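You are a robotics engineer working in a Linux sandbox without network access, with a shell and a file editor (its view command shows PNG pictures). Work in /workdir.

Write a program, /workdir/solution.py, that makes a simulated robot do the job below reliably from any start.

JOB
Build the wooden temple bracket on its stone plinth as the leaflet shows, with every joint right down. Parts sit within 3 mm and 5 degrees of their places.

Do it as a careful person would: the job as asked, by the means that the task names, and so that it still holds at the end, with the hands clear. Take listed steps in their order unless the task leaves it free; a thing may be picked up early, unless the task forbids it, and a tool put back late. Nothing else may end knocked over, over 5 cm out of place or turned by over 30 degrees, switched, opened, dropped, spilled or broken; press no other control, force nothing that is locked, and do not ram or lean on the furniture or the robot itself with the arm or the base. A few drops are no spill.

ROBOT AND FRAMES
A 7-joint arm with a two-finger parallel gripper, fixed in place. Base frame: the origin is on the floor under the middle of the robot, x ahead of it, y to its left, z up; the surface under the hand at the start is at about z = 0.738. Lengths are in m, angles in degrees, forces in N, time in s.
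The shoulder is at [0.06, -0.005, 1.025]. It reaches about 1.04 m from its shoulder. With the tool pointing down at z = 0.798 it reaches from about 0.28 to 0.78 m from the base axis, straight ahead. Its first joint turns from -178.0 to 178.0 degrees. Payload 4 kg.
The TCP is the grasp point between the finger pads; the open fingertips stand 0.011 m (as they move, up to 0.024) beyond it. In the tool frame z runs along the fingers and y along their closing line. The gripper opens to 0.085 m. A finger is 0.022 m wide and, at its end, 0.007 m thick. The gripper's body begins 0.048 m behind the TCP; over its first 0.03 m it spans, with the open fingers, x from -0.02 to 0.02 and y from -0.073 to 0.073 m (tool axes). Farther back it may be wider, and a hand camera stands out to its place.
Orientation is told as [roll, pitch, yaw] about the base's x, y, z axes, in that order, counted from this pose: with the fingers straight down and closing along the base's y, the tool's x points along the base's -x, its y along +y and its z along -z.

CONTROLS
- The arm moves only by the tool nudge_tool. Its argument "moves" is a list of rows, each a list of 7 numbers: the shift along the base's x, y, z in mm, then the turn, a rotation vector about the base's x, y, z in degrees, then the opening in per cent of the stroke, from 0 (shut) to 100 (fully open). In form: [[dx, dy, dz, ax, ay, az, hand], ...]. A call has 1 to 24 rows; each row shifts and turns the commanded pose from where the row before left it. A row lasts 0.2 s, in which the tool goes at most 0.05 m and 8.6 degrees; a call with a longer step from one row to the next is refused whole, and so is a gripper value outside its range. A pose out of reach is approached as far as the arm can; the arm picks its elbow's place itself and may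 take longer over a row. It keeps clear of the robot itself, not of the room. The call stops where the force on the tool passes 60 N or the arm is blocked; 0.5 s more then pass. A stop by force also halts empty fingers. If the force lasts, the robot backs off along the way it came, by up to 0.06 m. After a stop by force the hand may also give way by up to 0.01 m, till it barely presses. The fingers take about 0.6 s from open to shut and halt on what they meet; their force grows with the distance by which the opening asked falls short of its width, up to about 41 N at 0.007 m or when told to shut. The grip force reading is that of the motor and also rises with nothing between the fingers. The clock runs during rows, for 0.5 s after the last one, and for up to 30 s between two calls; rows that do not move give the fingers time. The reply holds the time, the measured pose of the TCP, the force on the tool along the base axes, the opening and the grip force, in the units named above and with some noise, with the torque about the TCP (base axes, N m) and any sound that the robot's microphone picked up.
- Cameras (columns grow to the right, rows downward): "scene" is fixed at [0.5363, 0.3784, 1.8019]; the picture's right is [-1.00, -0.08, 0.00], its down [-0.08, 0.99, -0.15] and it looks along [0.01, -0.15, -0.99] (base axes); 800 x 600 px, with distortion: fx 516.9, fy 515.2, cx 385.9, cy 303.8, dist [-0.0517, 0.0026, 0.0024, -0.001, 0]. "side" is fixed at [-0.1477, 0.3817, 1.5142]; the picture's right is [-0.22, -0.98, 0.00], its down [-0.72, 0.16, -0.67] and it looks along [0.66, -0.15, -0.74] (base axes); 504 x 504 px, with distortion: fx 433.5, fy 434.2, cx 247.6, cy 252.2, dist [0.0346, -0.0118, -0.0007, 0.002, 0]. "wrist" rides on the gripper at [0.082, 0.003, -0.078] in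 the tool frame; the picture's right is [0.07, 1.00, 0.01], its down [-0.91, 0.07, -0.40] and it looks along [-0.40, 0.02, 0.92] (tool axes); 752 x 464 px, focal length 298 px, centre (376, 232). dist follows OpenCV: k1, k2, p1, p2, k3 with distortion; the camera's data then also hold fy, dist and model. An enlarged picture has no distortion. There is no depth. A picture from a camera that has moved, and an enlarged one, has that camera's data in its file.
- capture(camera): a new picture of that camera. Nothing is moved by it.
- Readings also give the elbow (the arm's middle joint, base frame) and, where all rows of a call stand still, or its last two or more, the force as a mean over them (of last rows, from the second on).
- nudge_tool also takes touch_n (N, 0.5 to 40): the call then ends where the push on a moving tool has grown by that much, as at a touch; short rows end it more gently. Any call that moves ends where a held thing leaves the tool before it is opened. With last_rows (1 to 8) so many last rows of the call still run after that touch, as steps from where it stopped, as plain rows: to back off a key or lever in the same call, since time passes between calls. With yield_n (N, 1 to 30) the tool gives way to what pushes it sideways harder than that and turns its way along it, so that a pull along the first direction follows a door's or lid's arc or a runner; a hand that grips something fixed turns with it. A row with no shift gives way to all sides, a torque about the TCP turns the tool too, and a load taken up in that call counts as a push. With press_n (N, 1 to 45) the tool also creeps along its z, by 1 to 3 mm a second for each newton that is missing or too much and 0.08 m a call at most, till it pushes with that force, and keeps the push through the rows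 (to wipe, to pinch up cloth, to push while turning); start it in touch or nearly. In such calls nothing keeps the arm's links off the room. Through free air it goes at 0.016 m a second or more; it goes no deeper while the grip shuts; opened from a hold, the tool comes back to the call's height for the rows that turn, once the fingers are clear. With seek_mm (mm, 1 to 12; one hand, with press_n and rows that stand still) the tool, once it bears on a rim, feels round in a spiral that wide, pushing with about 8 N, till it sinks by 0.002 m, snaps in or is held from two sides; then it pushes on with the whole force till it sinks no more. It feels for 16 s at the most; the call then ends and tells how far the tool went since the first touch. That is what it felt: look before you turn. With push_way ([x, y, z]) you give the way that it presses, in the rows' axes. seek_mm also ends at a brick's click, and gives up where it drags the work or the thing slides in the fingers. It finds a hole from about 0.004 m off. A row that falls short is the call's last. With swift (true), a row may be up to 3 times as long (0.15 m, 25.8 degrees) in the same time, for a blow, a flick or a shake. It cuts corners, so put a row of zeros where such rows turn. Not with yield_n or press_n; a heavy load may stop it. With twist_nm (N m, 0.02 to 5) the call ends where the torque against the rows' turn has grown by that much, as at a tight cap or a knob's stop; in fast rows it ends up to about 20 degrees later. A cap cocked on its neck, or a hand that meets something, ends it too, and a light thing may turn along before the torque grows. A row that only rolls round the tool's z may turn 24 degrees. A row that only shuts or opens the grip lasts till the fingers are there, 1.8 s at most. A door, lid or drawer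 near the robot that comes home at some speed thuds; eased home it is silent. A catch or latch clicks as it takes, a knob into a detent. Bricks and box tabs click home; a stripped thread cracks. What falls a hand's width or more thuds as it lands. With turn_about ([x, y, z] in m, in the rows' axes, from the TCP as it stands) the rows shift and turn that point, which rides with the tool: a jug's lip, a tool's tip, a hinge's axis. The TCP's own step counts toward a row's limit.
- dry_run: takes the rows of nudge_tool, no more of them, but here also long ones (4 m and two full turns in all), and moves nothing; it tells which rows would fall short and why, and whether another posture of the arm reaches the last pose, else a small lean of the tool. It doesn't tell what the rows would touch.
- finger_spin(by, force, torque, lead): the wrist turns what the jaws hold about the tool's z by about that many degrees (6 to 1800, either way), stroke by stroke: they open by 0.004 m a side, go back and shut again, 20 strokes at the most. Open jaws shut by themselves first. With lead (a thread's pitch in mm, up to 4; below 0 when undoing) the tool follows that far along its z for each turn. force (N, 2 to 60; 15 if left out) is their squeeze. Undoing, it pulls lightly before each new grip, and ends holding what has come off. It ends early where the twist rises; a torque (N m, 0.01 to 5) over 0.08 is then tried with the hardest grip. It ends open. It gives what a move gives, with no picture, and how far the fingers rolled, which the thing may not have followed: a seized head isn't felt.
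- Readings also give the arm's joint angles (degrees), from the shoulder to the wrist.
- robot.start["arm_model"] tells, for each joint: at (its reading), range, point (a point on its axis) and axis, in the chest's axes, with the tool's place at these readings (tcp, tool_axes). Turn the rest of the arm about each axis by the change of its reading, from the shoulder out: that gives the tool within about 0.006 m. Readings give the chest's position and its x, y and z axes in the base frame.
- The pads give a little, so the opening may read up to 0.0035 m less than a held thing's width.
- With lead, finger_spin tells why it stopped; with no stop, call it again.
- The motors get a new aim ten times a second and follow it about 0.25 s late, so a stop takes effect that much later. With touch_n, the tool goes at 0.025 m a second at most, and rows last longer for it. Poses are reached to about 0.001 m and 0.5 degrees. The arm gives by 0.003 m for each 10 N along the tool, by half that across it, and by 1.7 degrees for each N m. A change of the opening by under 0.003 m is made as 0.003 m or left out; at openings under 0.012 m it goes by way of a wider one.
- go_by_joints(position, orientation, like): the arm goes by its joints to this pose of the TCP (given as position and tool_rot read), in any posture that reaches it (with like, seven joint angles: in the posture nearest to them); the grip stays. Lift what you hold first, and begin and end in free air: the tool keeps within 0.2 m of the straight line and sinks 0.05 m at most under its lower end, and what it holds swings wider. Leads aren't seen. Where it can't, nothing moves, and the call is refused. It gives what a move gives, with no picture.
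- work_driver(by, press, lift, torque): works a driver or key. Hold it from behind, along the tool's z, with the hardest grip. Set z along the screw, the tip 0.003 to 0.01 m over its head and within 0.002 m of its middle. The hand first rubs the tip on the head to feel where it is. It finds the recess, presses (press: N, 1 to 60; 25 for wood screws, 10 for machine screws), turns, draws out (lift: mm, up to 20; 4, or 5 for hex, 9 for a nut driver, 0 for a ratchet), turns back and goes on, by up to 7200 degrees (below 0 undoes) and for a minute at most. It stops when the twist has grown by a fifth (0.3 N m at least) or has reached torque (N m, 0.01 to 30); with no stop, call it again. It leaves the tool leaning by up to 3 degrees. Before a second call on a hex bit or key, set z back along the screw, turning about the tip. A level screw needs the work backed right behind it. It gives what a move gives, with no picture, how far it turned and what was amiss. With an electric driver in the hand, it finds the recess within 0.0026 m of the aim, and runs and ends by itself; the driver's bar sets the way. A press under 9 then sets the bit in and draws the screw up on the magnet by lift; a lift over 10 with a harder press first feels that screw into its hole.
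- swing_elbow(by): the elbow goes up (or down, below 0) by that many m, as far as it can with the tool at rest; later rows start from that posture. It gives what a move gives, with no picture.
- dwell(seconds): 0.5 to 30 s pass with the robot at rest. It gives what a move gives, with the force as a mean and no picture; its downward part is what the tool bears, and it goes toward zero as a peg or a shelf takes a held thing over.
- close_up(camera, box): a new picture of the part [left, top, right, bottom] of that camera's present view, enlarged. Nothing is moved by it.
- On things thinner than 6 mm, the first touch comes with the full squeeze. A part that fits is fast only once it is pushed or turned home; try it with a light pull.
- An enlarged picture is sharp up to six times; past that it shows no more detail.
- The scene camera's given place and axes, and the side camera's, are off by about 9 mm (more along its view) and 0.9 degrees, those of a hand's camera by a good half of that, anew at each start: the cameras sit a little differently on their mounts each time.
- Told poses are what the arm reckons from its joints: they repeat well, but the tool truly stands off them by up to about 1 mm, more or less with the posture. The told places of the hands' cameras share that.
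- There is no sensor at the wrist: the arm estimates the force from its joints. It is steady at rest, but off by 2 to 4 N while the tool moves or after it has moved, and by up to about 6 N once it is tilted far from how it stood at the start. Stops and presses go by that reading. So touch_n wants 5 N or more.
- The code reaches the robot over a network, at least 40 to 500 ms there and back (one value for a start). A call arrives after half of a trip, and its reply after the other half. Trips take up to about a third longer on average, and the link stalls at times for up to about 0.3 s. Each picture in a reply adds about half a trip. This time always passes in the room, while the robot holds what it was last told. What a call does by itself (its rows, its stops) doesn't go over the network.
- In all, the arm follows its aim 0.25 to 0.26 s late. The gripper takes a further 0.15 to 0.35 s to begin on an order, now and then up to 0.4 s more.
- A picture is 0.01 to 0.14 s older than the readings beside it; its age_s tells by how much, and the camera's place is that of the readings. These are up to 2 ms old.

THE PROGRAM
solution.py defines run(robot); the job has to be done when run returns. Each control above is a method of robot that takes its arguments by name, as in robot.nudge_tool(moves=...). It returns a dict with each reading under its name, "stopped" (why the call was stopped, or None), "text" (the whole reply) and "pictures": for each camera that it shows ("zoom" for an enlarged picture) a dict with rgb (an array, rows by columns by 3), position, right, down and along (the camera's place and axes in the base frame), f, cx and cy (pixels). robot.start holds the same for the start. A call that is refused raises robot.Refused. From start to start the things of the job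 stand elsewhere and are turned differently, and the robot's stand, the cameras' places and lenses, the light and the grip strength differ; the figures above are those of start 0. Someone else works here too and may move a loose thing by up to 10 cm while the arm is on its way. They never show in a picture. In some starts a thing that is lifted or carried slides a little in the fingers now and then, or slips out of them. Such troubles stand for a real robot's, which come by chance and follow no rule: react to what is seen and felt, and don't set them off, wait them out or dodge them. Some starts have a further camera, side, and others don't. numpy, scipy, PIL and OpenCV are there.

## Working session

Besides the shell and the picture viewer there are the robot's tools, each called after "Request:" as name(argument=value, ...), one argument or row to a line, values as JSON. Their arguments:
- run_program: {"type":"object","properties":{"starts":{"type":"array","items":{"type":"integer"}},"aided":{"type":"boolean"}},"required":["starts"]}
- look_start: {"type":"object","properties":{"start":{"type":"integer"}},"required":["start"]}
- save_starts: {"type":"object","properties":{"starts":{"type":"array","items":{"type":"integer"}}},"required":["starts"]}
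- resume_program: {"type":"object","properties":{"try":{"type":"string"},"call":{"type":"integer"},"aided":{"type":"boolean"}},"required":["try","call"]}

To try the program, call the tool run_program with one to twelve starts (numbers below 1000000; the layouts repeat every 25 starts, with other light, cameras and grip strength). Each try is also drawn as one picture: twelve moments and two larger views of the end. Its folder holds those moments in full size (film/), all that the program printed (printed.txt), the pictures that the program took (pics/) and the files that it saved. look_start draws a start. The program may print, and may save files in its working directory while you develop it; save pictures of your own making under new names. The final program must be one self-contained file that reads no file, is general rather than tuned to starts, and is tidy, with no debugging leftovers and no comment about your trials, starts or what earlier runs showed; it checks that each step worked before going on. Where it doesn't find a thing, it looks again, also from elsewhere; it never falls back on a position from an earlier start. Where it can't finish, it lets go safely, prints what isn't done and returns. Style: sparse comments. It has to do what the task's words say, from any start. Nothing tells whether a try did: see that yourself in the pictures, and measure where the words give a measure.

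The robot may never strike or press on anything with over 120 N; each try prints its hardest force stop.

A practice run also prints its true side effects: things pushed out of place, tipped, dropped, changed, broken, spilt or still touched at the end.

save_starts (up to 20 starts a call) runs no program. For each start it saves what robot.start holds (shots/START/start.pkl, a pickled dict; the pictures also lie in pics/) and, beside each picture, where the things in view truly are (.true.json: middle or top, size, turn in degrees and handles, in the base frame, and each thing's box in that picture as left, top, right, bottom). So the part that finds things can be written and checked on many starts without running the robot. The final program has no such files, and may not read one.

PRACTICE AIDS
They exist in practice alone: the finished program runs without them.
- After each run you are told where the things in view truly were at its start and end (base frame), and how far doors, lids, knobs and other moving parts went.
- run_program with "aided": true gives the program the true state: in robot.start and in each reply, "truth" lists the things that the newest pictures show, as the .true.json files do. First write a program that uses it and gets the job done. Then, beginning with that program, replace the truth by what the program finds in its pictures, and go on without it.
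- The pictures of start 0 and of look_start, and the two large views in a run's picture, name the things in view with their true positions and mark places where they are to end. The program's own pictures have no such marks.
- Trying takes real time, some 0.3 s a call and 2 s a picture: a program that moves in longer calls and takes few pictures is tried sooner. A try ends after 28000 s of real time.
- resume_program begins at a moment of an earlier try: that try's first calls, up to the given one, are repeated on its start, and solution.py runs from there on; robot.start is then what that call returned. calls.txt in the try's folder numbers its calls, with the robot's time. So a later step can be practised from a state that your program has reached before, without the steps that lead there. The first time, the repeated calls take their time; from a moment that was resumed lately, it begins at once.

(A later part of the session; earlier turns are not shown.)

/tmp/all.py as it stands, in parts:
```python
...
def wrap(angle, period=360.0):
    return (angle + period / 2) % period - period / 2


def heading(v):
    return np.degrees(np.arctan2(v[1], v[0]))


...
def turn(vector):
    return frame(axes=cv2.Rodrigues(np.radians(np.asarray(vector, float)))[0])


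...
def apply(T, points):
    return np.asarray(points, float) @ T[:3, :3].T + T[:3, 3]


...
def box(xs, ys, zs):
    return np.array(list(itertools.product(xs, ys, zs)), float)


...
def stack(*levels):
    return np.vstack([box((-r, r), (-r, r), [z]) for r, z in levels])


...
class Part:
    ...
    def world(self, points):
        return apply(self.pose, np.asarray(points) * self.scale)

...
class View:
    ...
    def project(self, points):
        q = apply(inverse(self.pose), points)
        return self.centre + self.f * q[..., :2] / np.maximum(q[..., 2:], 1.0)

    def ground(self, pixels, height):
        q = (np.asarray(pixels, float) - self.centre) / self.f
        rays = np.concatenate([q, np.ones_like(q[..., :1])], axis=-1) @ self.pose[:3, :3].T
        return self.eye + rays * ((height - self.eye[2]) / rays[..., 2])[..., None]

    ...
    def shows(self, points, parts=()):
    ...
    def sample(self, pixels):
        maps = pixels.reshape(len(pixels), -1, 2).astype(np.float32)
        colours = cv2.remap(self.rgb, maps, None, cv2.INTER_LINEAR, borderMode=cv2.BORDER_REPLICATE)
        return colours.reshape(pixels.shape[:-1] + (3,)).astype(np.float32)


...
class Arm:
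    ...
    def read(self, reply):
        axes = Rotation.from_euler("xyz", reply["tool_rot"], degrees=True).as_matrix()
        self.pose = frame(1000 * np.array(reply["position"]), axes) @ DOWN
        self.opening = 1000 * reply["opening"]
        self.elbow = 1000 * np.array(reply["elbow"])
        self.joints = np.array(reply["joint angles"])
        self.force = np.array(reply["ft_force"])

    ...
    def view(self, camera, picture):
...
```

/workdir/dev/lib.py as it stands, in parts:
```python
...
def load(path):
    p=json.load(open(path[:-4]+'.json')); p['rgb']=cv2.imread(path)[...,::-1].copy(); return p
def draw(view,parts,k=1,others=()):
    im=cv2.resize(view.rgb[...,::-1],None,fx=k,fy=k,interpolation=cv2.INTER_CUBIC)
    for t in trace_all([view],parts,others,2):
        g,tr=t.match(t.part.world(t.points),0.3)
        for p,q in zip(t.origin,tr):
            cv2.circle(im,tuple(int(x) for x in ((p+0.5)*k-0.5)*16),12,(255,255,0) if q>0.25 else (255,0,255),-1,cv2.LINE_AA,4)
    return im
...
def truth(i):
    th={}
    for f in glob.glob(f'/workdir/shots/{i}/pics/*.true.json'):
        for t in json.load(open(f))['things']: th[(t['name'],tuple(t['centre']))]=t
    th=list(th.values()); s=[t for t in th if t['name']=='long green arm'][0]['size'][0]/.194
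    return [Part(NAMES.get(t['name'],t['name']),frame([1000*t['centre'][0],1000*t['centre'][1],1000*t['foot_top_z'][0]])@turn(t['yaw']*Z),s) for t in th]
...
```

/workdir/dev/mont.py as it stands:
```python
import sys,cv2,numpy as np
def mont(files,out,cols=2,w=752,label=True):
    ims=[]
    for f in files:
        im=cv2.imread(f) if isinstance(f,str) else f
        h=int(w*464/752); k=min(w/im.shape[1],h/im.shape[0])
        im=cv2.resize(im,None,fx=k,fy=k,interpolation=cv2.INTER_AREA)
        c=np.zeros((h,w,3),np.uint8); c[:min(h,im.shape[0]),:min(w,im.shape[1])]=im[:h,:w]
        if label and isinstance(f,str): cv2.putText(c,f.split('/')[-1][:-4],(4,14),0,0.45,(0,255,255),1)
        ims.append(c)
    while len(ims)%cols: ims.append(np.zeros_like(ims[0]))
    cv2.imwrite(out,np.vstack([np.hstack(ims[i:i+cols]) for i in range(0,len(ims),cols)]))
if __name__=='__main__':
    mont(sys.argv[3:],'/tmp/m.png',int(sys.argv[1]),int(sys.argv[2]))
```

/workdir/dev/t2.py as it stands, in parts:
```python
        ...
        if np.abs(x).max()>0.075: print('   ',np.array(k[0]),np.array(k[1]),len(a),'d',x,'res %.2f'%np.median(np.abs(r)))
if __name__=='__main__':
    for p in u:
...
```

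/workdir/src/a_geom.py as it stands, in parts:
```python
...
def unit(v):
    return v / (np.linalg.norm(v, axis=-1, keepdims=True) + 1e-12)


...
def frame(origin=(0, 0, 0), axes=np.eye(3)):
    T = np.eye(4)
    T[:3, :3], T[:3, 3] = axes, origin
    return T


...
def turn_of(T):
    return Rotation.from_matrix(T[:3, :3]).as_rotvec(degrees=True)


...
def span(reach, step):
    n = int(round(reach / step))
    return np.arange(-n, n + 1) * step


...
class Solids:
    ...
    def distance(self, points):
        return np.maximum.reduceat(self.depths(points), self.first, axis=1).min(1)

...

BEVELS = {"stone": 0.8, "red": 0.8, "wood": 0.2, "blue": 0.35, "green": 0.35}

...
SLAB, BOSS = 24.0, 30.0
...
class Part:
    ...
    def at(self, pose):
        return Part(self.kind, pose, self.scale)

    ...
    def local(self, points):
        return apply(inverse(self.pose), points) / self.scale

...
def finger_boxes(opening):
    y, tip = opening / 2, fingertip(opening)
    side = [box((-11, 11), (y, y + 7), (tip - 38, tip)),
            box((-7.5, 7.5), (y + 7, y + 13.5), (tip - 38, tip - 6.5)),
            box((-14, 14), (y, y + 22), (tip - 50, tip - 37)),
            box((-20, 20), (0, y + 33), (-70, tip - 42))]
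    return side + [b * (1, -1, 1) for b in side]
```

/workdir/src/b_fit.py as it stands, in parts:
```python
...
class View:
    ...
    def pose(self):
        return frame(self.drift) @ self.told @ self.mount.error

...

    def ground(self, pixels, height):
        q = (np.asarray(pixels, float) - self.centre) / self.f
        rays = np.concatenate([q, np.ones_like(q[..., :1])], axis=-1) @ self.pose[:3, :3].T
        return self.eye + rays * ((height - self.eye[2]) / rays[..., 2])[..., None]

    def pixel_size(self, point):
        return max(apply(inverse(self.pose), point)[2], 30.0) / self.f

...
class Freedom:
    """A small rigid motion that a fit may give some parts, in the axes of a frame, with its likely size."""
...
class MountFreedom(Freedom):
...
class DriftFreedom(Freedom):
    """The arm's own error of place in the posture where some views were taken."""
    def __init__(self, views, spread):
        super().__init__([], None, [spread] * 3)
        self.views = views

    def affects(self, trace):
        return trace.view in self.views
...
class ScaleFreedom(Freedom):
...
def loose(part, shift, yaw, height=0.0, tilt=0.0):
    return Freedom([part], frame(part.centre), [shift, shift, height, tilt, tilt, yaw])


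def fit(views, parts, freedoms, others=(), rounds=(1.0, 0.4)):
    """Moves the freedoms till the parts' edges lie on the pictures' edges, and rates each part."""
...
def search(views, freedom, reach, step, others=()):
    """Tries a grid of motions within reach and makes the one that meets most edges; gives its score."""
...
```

```bash
cd /workdir && ls src dev && cat >> dev/lib.py <<'E'
class FakeRobot:
    def __init__(s,start): s.start=start
def survey_data(i):
    d=sorted(glob.glob(f'/workdir/runs/00[78]_start{i}'))[-1]
    st,log=pickle.load(open(d+'/log.pkl','rb'))
    arm=Arm(FakeRobot(st)); files=[f for f in sorted(glob.glob(d+'/pics/*.png')) if '/000_' not in f]
    assert len(files)==len(log)
    V={}
    for f,l in zip(files,log):
        arm.pose,arm.opening,arm.elbow=l['pose'],l['opening'],l['elbow']
        v=arm.view('scene' if l['tag'] in('scene','tile') else 'wrist',load(f)); v.name=f.split('/')[-1][:3]
        V.setdefault(l['tag'],[]).append(v)
    return arm,V
SETS=[0,1,4,6,7,9,12,13,16,22]
E
cat > /tmp/q.py <<'E'
import sys; sys.path.insert(0,'/workdir/dev')
from lib import *
def chroma(rgb):
    l=np.log(rgb.astype(np.float32)+8); return np.stack([l[...,0]-l[...,1],l[...,2]-l[...,1],l[...,1]],-1)
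ims=[]
for i in range(25):
    P=truth(i); K={p.kind:p for p in P}; pl=K['plinth']
    arm=Arm(FakeRobot(pickle.load(open(f'/workdir/shots/{i}/start.pkl','rb'))))
    for cam in ['scene','wrist']:
        v=arm.first[cam]
        def col(pts):
            pts=np.array(pts); pts=pts[v.shows(pts)]
            return np.median(chroma(v.sample(v.project(pts))),0) if len(pts) else np.full(3,np.nan)
        t=col([pl.world(apply(turn(a*Z),[r,0,0])) for a in range(0,360,5) for r in (110,140)])
        sc=arm.first['scene']; az0=heading(sc.ground(sc.centre,740)-arm.shoulder)
        t2=col([[60,0,740]+apply(turn((a+az0)*Z),[r,0,0]) for a in range(-25,26,2) for r in range(450,700,15)])
        o=[col(pl.world(box((-50,50),(-50,0,50),[24])))]
        o+=[col(np.vstack([p.world(box((-8,8),(-8,0,8),[15])) for p in P if 'block' in p.kind]))]
        o+=[col(K['column'].world([(13,0,52),(-13,0,52),(0,13,52),(0,-13,52)])) if 'column' in K else t*np.nan]
        o+=[col(np.vstack([p.world(box((-30,-20,20,30),[0],[24])) for p in P if c in p.kind])) for c in('blue','green')]
        if cam=='scene' or i%4==0: print(i,cam[0],' '.join('%4.0f'%(100*x) for x in t),'|',' '.join('%2.0f'%(100*x) for x in (t2-t)[:2]),*['| '+' '.join('%4.0f'%(100*x) for x in c-t) for c in o])
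E
python /tmp/q.py
```

```text
dev:
base0.py
build.sh
lib.py
mont.py
prof.py
t1.py
t2.py
x_collect.py

src:
a_geom.py
b_fit.py
c_arm.py
0 s    3   -6  494 |  0 -0 |    0    3  -42 |    3   -1    2 |   27  -11  -47 |   -0    4  -23 |   -0   -2  -35
0 w   -8  -12  497 |  0  0 |    1    4  -43 |   21  -32   -4 |   29  -26  -30 |  nan  nan  nan |  -51  -33  -19
1 s    6  -11  471 | -0  0 |   -1    1  -19 |   15  -37   20 |   68  -22  -55 |  nan  nan  nan |  -48  -36   -3
2 s    0  -16  460 |  1  1 |    1    2  -32 |   28  -28   13 |   53   -9  -59 |  -25   32  -24 |  -37  -29  -20
3 s    0   -1  492 | -0  1 |    2    4  -36 |    2   -3   -7 |    2   -0  -16 |   -2    2  -39 |   -3   -1  -41
4 s   -7   -5  507 | -1  0 |    0    3  -47 |    6   -8  -11 |   12    1   -2 |   -1   -1  -43 |  -15   20  -86
4 w   -3    6  532 | -0  0 |    1    4  -36 |   23  -32  -11 |   68    4  -69 |  -33   34  -60 |  -47  -29  -37
5 s   -2   -2  475 | -1  2 |    2    5  -22 |   18  -18   -1 |    9   -7   -0 |  -17   18  -46 |  -12  -20  -20
6 s    7   -6  485 | -0  0 |   -1    2  -21 |   -0    0   10 |    2    1  -19 |   -2   -2  -33 |   -0   -1  -25
7 s    4   -8  500 | -0 -0 |    1    1  -31 |    6  -23    5 |   40  -12  -25 |  -13   18  -24 |   -2   -2  -15
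8 s    3  -12  475 |  0  1 |    0    4  -35 |   16  -35   11 |   77  -29  -87 |  -33   31  -33 |  -45  -33  -20
8 w    3   -4  493 |  0  1 |    1    5  -40 |   19  -42   11 |   21  -27  -32 |   -9   11  -35 |  -45  -36  -18
9 s    2   -9  490 |  0  1 |    0    3  -33 |   17  -39   13 |   53  -29  -62 |  -35   31  -33 |  -46  -34  -19
10 s    5    0  480 | -0  0 |    1    5  -41 |   20  -43    6 |   41  -33  -53 |   -7    8  -84 |  -12  -13  -26
11 s    5   -5  480 | -0  0 |   -0    4  -24 |   11  -26   -3 |   32   -4    0 |  -30   35  -30 |  -46  -27   -9
12 s    2   -8  484 | -1  0 |   -0    2  -51 |   19  -35  -11 |   19  -25  -13 |  -17   28  -36 |  -37  -17  -12
12 w   -1   -1  501 | -0  0 |    0    1  -58 |   23  -34  -14 |  nan  nan  nan |  nan  nan  nan |  nan  nan  nan
13 s   -5  -13  483 |  1  0 |    1    4  -28 |   15  -29   -4 |   22   -8   -8 |  nan  nan  nan |  nan  nan  nan
14 s   -8  -11  462 |  0  1 |    1    6  -22 |   20  -25    8 |   18   -9   -1 |  -12   20  -42 |  -43  -23    6
15 s   -3  -15  472 |  0  0 |    1    5  -28 |    5   -7    6 |  nan  nan  nan |   -2    5  -56 |  -19  -16  -47
16 s   -6  -14  478 |  0  1 |    3   11  -47 |   15  -28    2 |   92   -3  -81 |  -23   31  -27 |  -36  -21  -17
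16 w   -1  -10  484 |  1  0 |    2    7  -44 |   17  -25   -4 |  nan  nan  nan |  nan  nan  nan |  -36  -26  -10
17 s    7   -3  480 |  0 -1 |    0    1  -30 |    2   -2   -3 |    2   -2   -1 |   -0   -1  -30 |  -31  -21 -106
18 s    8   -4  486 |  0  0 |    1    4  -23 |    1   -0   -3 |    3   -2  -10 |    0   -0  -25 |   -1   -1  -15
19 s  -12    2  467 |  0 -0 |    2    2  -31 |    2   -2   12 |    3    1   17 |  -18   17  -53 |   -7  -30   -6
20 s    5   -7  471 | -0  1 |    2    5  -12 |    1   -2   12 |   27   -7  -30 |   -2    4  -19 |   -3   -5  -14
20 w   -6  -11  480 | -2 -1 |  nan  nan  nan |   17  -23   29 |  nan  nan  nan |  -18   28   -1 |  -44  -26   -2
21 s    3    4  489 | -0 -0 |    1    0  -48 |    2   -3  -10 |  nan  nan  nan |    1   -1  -35 |    1   -1  -26
22 s   -1   -8  508 | -0  0 |    1    4  -52 |   12  -21  -26 |   30  -13  -43 |  -18   24  -48 |  -26  -18  -25
23 s   -1   -6  494 | -0  0 |    2    5  -44 |   19  -21  -14 |   15   -8  -10 |  -11   19  -57 |  -43  -28  -24
24 s    6   -4  495 | -0  0 |   -1    1  -20 |    7  -19    1 |   24  -24  -31 |  -19   18  -24 |  -48  -29    2
24 w    6   -8  490 | -0  1 |   -0    0   -5 |  nan  nan  nan |  nan  nan  nan |  -38   38  -34 |  -50  -29    2
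```

```bash
cd /workdir && cat > src/d_find.py <<'E'


HUES = {"wood": (-66, 34), "red": (-2, 30), "blue": (132, 40), "green": (-146, 34)}


def chroma(rgb):
    logs = np.log(rgb.astype(np.float32) + 8)
    return logs[..., ::2] - logs[..., 1:2]


def colour_masks(rgb, grey, least=0.16):
    red, blue = np.moveaxis(chroma(rgb) - grey, -1, 0)
    hue, vivid = heading([red, blue]), np.hypot(red, blue) > least
    return {name: vivid & (np.abs(wrap(hue - middle)) < half) for name, (middle, half) in HUES.items()}


def grey_of(view, table_points):
    """The colour that the bare table has in this view."""
    points = table_points[view.shows(table_points)]
    colours = view.sample(view.project(points)) if len(points) > 20 else view.rgb[::8, ::8].reshape(-1, 3)
    return np.median(chroma(colours), axis=0)
E
cat > /tmp/q.py <<'E'
import sys; sys.path.insert(0,'/workdir/dev')
from lib import *
ims=[]
for i in [1,7,16]:
    arm,V=survey_data(i)
    sc=arm.first['scene']; az0=heading(sc.ground(sc.centre,740)-arm.shoulder)
    pts=np.array([[60,0,740]+apply(turn((a+az0)*Z),[r,0,0]) for a in range(-25,26,2) for r in range(450,700,15)])
    for v in V['scene'][:1]+V['sweep'][4:5]:
        M=colour_masks(cv2.GaussianBlur(v.rgb,(0,0),0.8),grey_of(v,pts)); im=(v.rgb[...,::-1]//2).copy()
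        for k,c in dict(wood=(0,200,255),red=(0,0,255),blue=(255,80,0),green=(0,255,0)).items(): im[M[k]]=c
        g=np.stack(np.meshgrid(np.arange(4,v.size[0]-5,8),np.arange(4,v.size[1]-5,8)),-1).reshape(-1,2)
        for p in g[~v.shows(v.ground(g,740))]: im[p[1]:p[1]+2,p[0]:p[0]+2]=(255,0,255)
        ims.append(im)
mont(ims,'/tmp/m.png',3,660)
E
python /tmp/q.py
```

```text
(no output)
```

View /tmp/m.png

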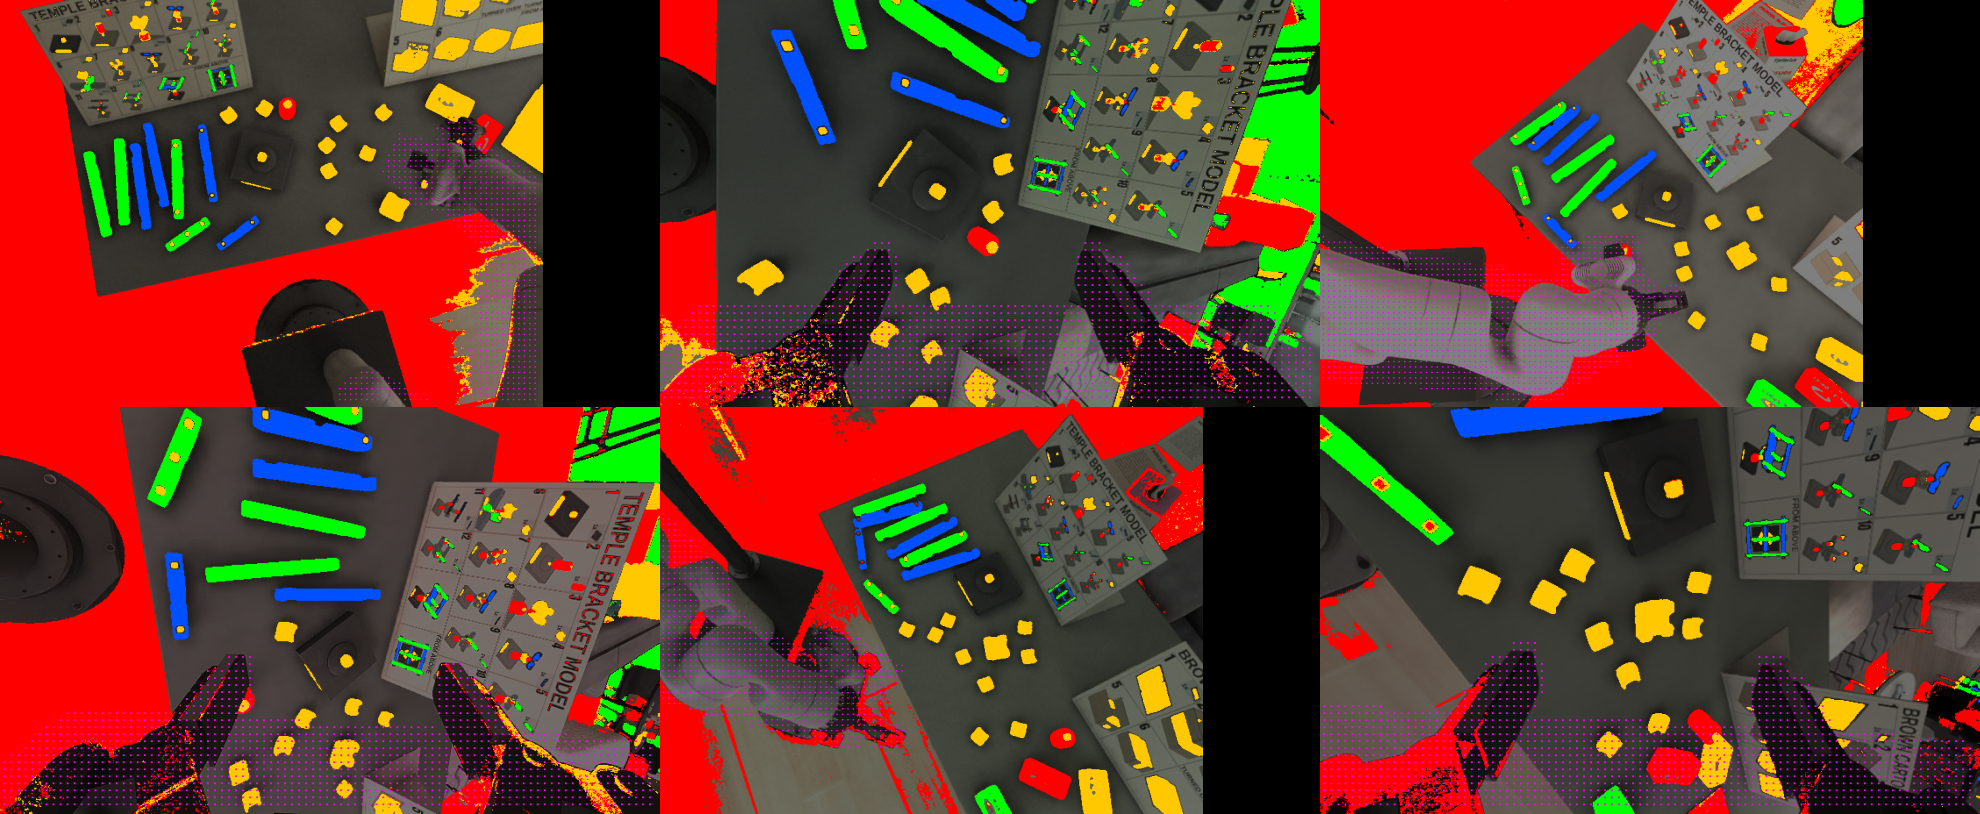

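```bash
cd /workdir && python - <<'E'
s=open('src/a_geom.py').read()
s=s.replace("""            box((-20, 20), (0, y + 33), (-70, tip - 42))]
""","""            np.vstack([box((-20, 20), (0, 40), (-78, -48)), box((-20, 20), (y + 6, y + 31), (-70, tip - 44))])]
""")
s=s.replace('"blue": 0.35, "green": 0.35','"blue": 0.42, "green": 0.42')
open('src/a_geom.py','w').write(s)
s=open('src/b_fit.py').read()
s=s.replace('''        self.views = views

''','''        self.views, self.total = views, views[0].drift.copy()

''')
open('src/b_fit.py','w').write(s)
E
cat >> src/d_find.py <<'E'


def fan(centre, azimuths, radii):
    return np.array([centre + apply(turn(azimuth * Z), radius * X) for azimuth in azimuths for radius in radii])


def plinths_in(view, grey, table):
    """Fits the plinth round each patch of wood that could be its tenon."""
    masks = colour_masks(cv2.GaussianBlur(view.rgb, (0, 0), 0.8), grey)
    vivid = np.any(list(masks.values()), axis=0)
    _, _, stats, middles = cv2.connectedComponentsWithStats(masks["wood"].astype(np.uint8))
    for stat, middle in zip(stats[1:], middles[1:]):
        foot = view.ground(middle, table + 42) - 42 * Z
        width, height, side = np.array([stat[2], stat[3], np.sqrt(stat[4])]) * view.pixel_size(foot + 42 * Z)
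        if not 12 < side < 30 or max(width, height) > 1.8 * side or np.hypot(*foot[:2]) > 950:
            continue
        ring = fan(foot + SLAB * Z, range(0, 360, 15), (40, 52))
        if not view.shows(ring).all() or vivid[tuple(view.project(ring).astype(int).T[::-1])].mean() > 0.2:
            continue
        trials = [Part("plinth", frame(foot) @ turn(yaw * Z), scale)
                  for yaw in range(0, 90, 15) for scale in (0.91, 0.97, 1.03, 1.09)]
        best = max(trials, key=lambda part: search([view], loose(part, 1, 1), [3, 3, 0, 0, 0, 8], 3.0))
        fit([view], [best], [loose(best, 5, 5), ScaleFreedom([best], 0.05)], rounds=(2.5, 1.5, 0.8))
        yield best


def find_plinth(views, table_points):
    table = table_points[0, 2]
    found = [(part, view) for view in views for part in plinths_in(view, grey_of(view, table_points), table)]
    for part, first in sorted(found, key=lambda pair: -pair[0].quality)[:4]:
        near = sorted((v for v in views if v.mount is first.mount and v.shows(part.corners).mean() > 0.8),
                      key=lambda v: np.linalg.norm(v.eye - first.eye))[:4]
        for n in range(1, len(near)):
            fit(near[:n + 1], [part], [loose(part, 15, 5, 15), ScaleFreedom([part], 0.05)], rounds=(3.5, 2, 1))
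        if len(near) > 1 and part.quality > 0.55 and abs(part.pose[2, 3] - table) < 30 and 0.85 < part.scale < 1.15:
            return part
    return None


def register(view, parts, reach, others=()):
    """Shifts a view so that it agrees with where the parts are thought to be."""
    twins = [p.at(p.pose) for p in parts]
    others = [p for p in others if p not in parts]
    freedom = Freedom(twins, frame(twins[0].centre), [5, 5, 5, 0, 0, 0])
    search([view], freedom, [reach, reach, 0, 0, 0, 0], 2.0, others)
    fit([view], twins, [freedom], others, rounds=(2.5, 1.2))
    view.drift = view.drift + parts[0].centre - twins[0].centre
    return np.average([p.quality for p in twins], weights=[p.evidence + 1e-6 for p in twins])


def plaque_shares(plinth, views, table_points, others):
    """For each side of the plinth, how much of the plaque's place is golden; NaN for a side not seen."""
    shares = np.full(4, np.nan)
    for view, side in itertools.product(views, range(4)):
        spin = turn(90 * side * Z)
        points = plinth.world(apply(spin, box(span(30, 3), [-66], (10, 12, 14))))
        seen = view.shows(points, [plinth, *others])
        if seen.mean() > 0.3 and unit(view.eye - points.mean(0)) @ (plinth.pose @ spin)[:3, 1] < -0.2:
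            golden = colour_masks(view.sample(view.project(points[seen])), grey_of(view, table_points))["wood"]
            shares[side] = np.fmax(shares[side], golden.mean())
    return shares


def stereo_points(first, second, table):
    """Places in space of the marks that two views both show."""
    pictures = [cv2.cvtColor(v.rgb, cv2.COLOR_RGB2GRAY) for v in (first, second)]
    marks = cv2.goodFeaturesToTrack(pictures[0], 2500, 0.004, 4, blockSize=5).reshape(-1, 2)
    marks = marks[first.shows(first.eye + 300 * first.rays(marks))]
    quad = (first.centre + 60 * np.array([(-1, -1), (1, -1), (1, 1), (-1, 1)])).astype(np.float32)
    points, likeness = np.zeros((len(marks), 3)), np.zeros(len(marks))
    window = (marks[:, None] + box(span(5, 1), span(5, 1), [0])[:, :2]).astype(np.float32)

    def patches(picture, shift):
        values = cv2.remap(picture, window + shift[:, None], None, cv2.INTER_LINEAR).astype(float)
        return unit(values - values.mean(1, keepdims=True))

    for height in (30, 110, 170, 220):
        plane = cv2.getPerspectiveTransform(quad, second.project(first.ground(quad, table + height)).astype(np.float32))
        warped = cv2.warpPerspective(pictures[1], plane, tuple(first.size), flags=cv2.WARP_INVERSE_MAP | 1)
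        moved = cv2.calcOpticalFlowPyrLK(pictures[0], warped, marks, None, winSize=(13, 13), maxLevel=2)[0]
        a, b = first.rays(marks), second.rays(cv2.perspectiveTransform(moved[None], plane)[0])
        base, normal = second.eye - first.eye, np.cross(a, b)
        depth = (np.cross(base, b) * normal).sum(1) / ((normal ** 2).sum(1) + 1e-12)
        meet = np.abs(unit(normal) @ base) < 0.6 * depth / first.f
        score = (patches(pictures[0], 0 * marks) * patches(warped, moved - marks)).sum(1) * meet
        better = score > likeness
        points[better], likeness[better] = (first.eye + depth[:, None] * a)[better], score[better]
    return points[likeness > 0.85]


def find_clutter(views, table, parts):
    """Points on whatever else stands on the table, as seen in at least two pairs of views."""
    clouds = [stereo_points(a, b, table) for a, b in itertools.permutations(views, 2)
              if abs(views.index(a) - views.index(b)) == 1]
    points = np.vstack(clouds)
    points = points[(points[:, 2] > table + 12) & (points[:, 2] < table + 320) & (np.hypot(*points.T[:2]) < 1150)]
    for part in parts:
        points = points[part.shape.distance(part.local(points)) > 14]
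    return points[cKDTree(points).query_ball_point(points, 22, return_length=True) >= 6]
E
python - <<'E'
s=open('/workdir/src/b_fit.py').read()
s=s.replace('''    def ground(self, pixels, height):
        q = (np.asarray(pixels, float) - self.centre) / self.f
        rays = np.concatenate([q, np.ones_like(q[..., :1])], axis=-1) @ self.pose[:3, :3].T
''','''    def rays(self, pixels):
        q = (np.asarray(pixels, float) - self.centre) / self.f
        return unit(np.concatenate([q, np.ones_like(q[..., :1])], axis=-1) @ self.pose[:3, :3].T)

    def ground(self, pixels, height):
        rays = self.rays(pixels)
''')
open('/workdir/src/b_fit.py','w').write(s)
E
cat > dev/t3.py <<'E'
from lib import *
def stage1(i,say=True):
    arm,V=survey_data(i); T=truth(i); tp=[p for p in T if p.kind=='plinth'][0]
    sc=arm.first['scene']; az0=heading(sc.ground(sc.centre,738)-arm.shoulder)
    pts=fan(np.array([60,0,738.]),az0+span(25,2),range(450,700,15))
    t0=time.time(); pl=find_plinth(V['sweep'],pts); t1=time.time()
    def rep(tag):
        if say: print(i,tag,pl.pose[:3,3]-tp.pose[:3,3],'yaw %.1f s %.4f q %.2f'%(wrap(heading(pl.pose[:,0])-heading(tp.pose[:,0]),90),pl.scale/tp.scale,pl.quality),end=' ')
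    rep('')
    qs=[register(v,[pl],12) for v in V['cal']]
    m=arm.mounts['wrist']; vs=V['cal']+V['sweep']
    fit(vs,[pl],[loose(pl,10,3,10),ScaleFreedom([pl],.03),MountFreedom(m,[4,4,6,.6,.6,.6])]+[DriftFreedom([v],0.3) for v in vs],rounds=(2,1,.5,.3))
    rep('cal')
    sh=plaque_shares(pl,vs,pts,[p for p in T if p is not tp])
    if say: print(m.error[:3,3],turn_of(m.error),'dr %.2f'%np.std([v.drift for v in V['cal']]),'%.2f'%min(qs),sh,'%.0f'%wrap(heading(pl.pose[:,0])+90*np.nanargmax(sh)-heading(tp.pose[:,0])),'t %.1f %.1f'%(t1-t0,time.time()-t1))
    return arm,V,T,pl,pts
if __name__=='__main__':
    ims=[]
    for i in SETS:
        arm,V,T,pl,pts=stage1(i)
        t0=time.time(); C=find_clutter(V['sweep'],pl.pose[2,3],T)
        im=np.zeros((520,840,3),np.uint8)
        az=heading(pl.centre); f=lambda p:(np.array([420,680])-0.6*apply(turn(-az*Z),p)[...,1::-1]).astype(np.int32)
        for p in T: cv2.polylines(im,[cv2.convexHull(f(p.corners))],True,(200,200,200))
        for c in C: cv2.circle(im,f(c).tolist(),2,cv2.applyColorMap(np.uint8([[min(255,c[2]-738)]]),cv2.COLORMAP_TURBO)[0,0].tolist(),-1)
        cv2.putText(im,'%d n=%d %.1fs'%(i,len(C),time.time()-t0),(5,500),0,1,(255,255,255)); ims.append(im)
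    mont(ims[:9],'/tmp/m.png',3,660)
E
python dev/t3.py
```

```text
0  [-1.68  3.79  9.93] yaw 0.5 s 0.9976 q 0.73 0 cal [-0.12  0.71  0.74] yaw -0.0 s 0.9949 q 0.68 [-3.01 -1.82  8.9 ] [-0.11 -0.24  0.38] dr 0.44 0.59 [ 1. nan  0.  0.] -0 t 2.5 0.3
1  [-3.82 -1.97  6.45] yaw -0.3 s 0.9828 q 0.58 1 cal [ 0.5  -0.66  0.86] yaw -0.4 s 0.9912 q 0.67 [ 1.27 -3.36  3.05] [-0.17  0.01  0.16] dr 0.28 0.69 [nan nan  1.  0.] -0 t 1.1 0.3
4  [ 0.95 -0.55  4.78] yaw -0.2 s 0.9897 q 0.60 4 cal [ 0.3  -0.18  1.41] yaw -0.2 s 0.9881 q 0.65 [2.72 4.59 2.99] [ 0.83 -0.77 -0.08] dr 0.31 0.54 [ 0. nan  1.  0.] -0 t 0.9 0.3
6  [-4.07  7.73  0.61] yaw -0.2 s 0.9933 q 0.80 6 cal [-0.34  0.88  0.63] yaw -0.4 s 0.9909 q 0.80 [-1.38  4.66  4.52] [-0.26 -0.18 -0.  ] dr 0.26 0.67 [ 0. nan  0.  1.] -0 t 1.8 0.3
7  [-6.45  1.1   1.53] yaw 0.5 s 0.9879 q 0.71 7 cal [-0.06  0.47 -0.27] yaw 0.0 s 0.9936 q 0.72 [1.04 1.14 1.55] [-0.23  0.24  0.31] dr 0.26 0.65 [nan nan  0.  1.] 0 t 2.3 0.3Traceback (most recent call last):
  File "/workdir/dev/t3.py", line 20, in <module>
    arm,V,T,pl,pts=stage1(i)
                   ~~~~~~^^^
  File "/workdir/dev/t3.py", line 9, in stage1
    rep('')
    ~~~^^^^
  File "/workdir/dev/t3.py", line 8, in rep
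    if say: print(i,tag,pl.pose[:3,3]-tp.pose[:3,3],'yaw %.1f s %.4f q %.2f'%(wrap(heading(pl.pose[:,0])-heading(tp.pose[:,0]),90),pl.scale/tp.scale,pl.quality),end=' ')
                        ^^^^^^^
AttributeError: 'NoneType' object has no attribute 'pose'
```

View /tmp/m.png

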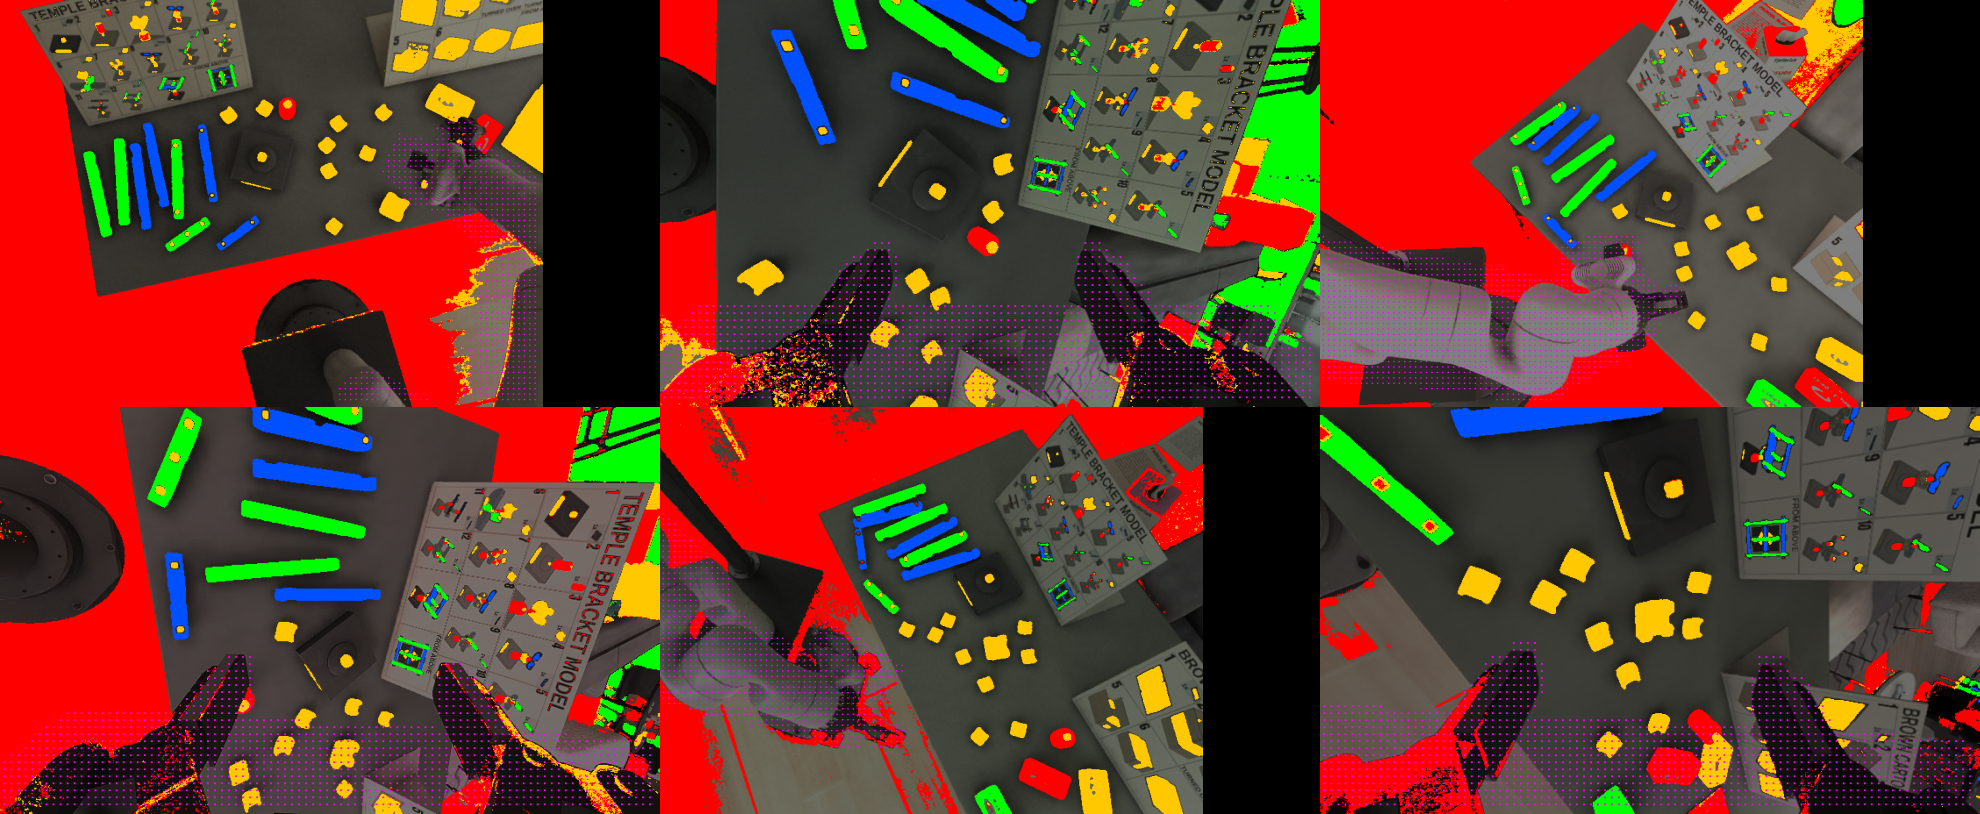

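```bash
cd /workdir && cat > /tmp/q.py <<'E'
import sys; sys.path.insert(0,'/workdir/dev')
from lib import *
ims=[]
for i in SETS:
    arm,V=survey_data(i); T=truth(i); tp=[p for p in T if p.kind=='plinth'][0]
    sc=arm.first['scene']; az0=heading(sc.ground(sc.centre,738)-arm.shoulder)
    pts=fan(np.array([60,0,738.]),az0+span(25,2),range(450,700,15))
    F=[(p,v) for v in V['sweep'] for p in plinths_in(v,grey_of(v,pts),738)]
    good=[(p,v) for p,v in F if np.linalg.norm(p.centre-tp.centre)<30]
    print(i,'true',['%.2f/%.0f'%(p.quality,wrap(heading(p.pose[:,0])-heading(tp.pose[:,0]),90)) for p,v in good],'false',np.sort([p.quality for p,v in F if (p,v) not in good])[::-1][:5])
    if i in (1,9,13):
        p,v=good[1]; ims.append(draw(v,[p])); ims.append(V['cal'][1].rgb[...,::-1])
mont(ims,'/tmp/m.png',3,660)
E
python /tmp/q.py
```

```text
0 true ['0.63/1', '0.72/1', '0.73/0', '0.77/0', '0.71/0'] false [0.39 0.39 0.37 0.36 0.33]
1 true ['0.59/-0', '0.56/-0', '0.59/-0'] false [0.28 0.27 0.26 0.26 0.24]
4 true ['0.53/0', '0.58/-1', '0.62/-1', '0.62/-1'] false [0.25 0.25 0.22]
6 true ['0.71/-0', '0.69/-0', '0.87/-0', '0.90/-0', '0.91/-0'] false [0.36 0.34 0.33 0.3  0.3 ]
7 true ['0.53/0', '0.70/1', '0.66/0', '0.73/0', '0.81/1'] false [0.37 0.37 0.35 0.34 0.33]
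9 true ['0.51/-0', '0.55/-0', '0.68/-0'] false [0.25 0.22 0.22 0.22 0.15]
12 true ['0.67/1', '0.75/1', '0.71/1', '0.79/1'] false [0.32 0.32 0.3 ]
13 true ['0.56/1', '0.59/1', '0.68/1', '0.77/0', '0.68/0'] false [0.27]
16 true ['0.74/0', '0.65/0', '0.73/0', '0.78/0'] false [0.27 0.21]
22 true ['0.54/1', '0.63/1', '0.75/1'] false [0.35 0.33 0.3  0.29 0.28]
```

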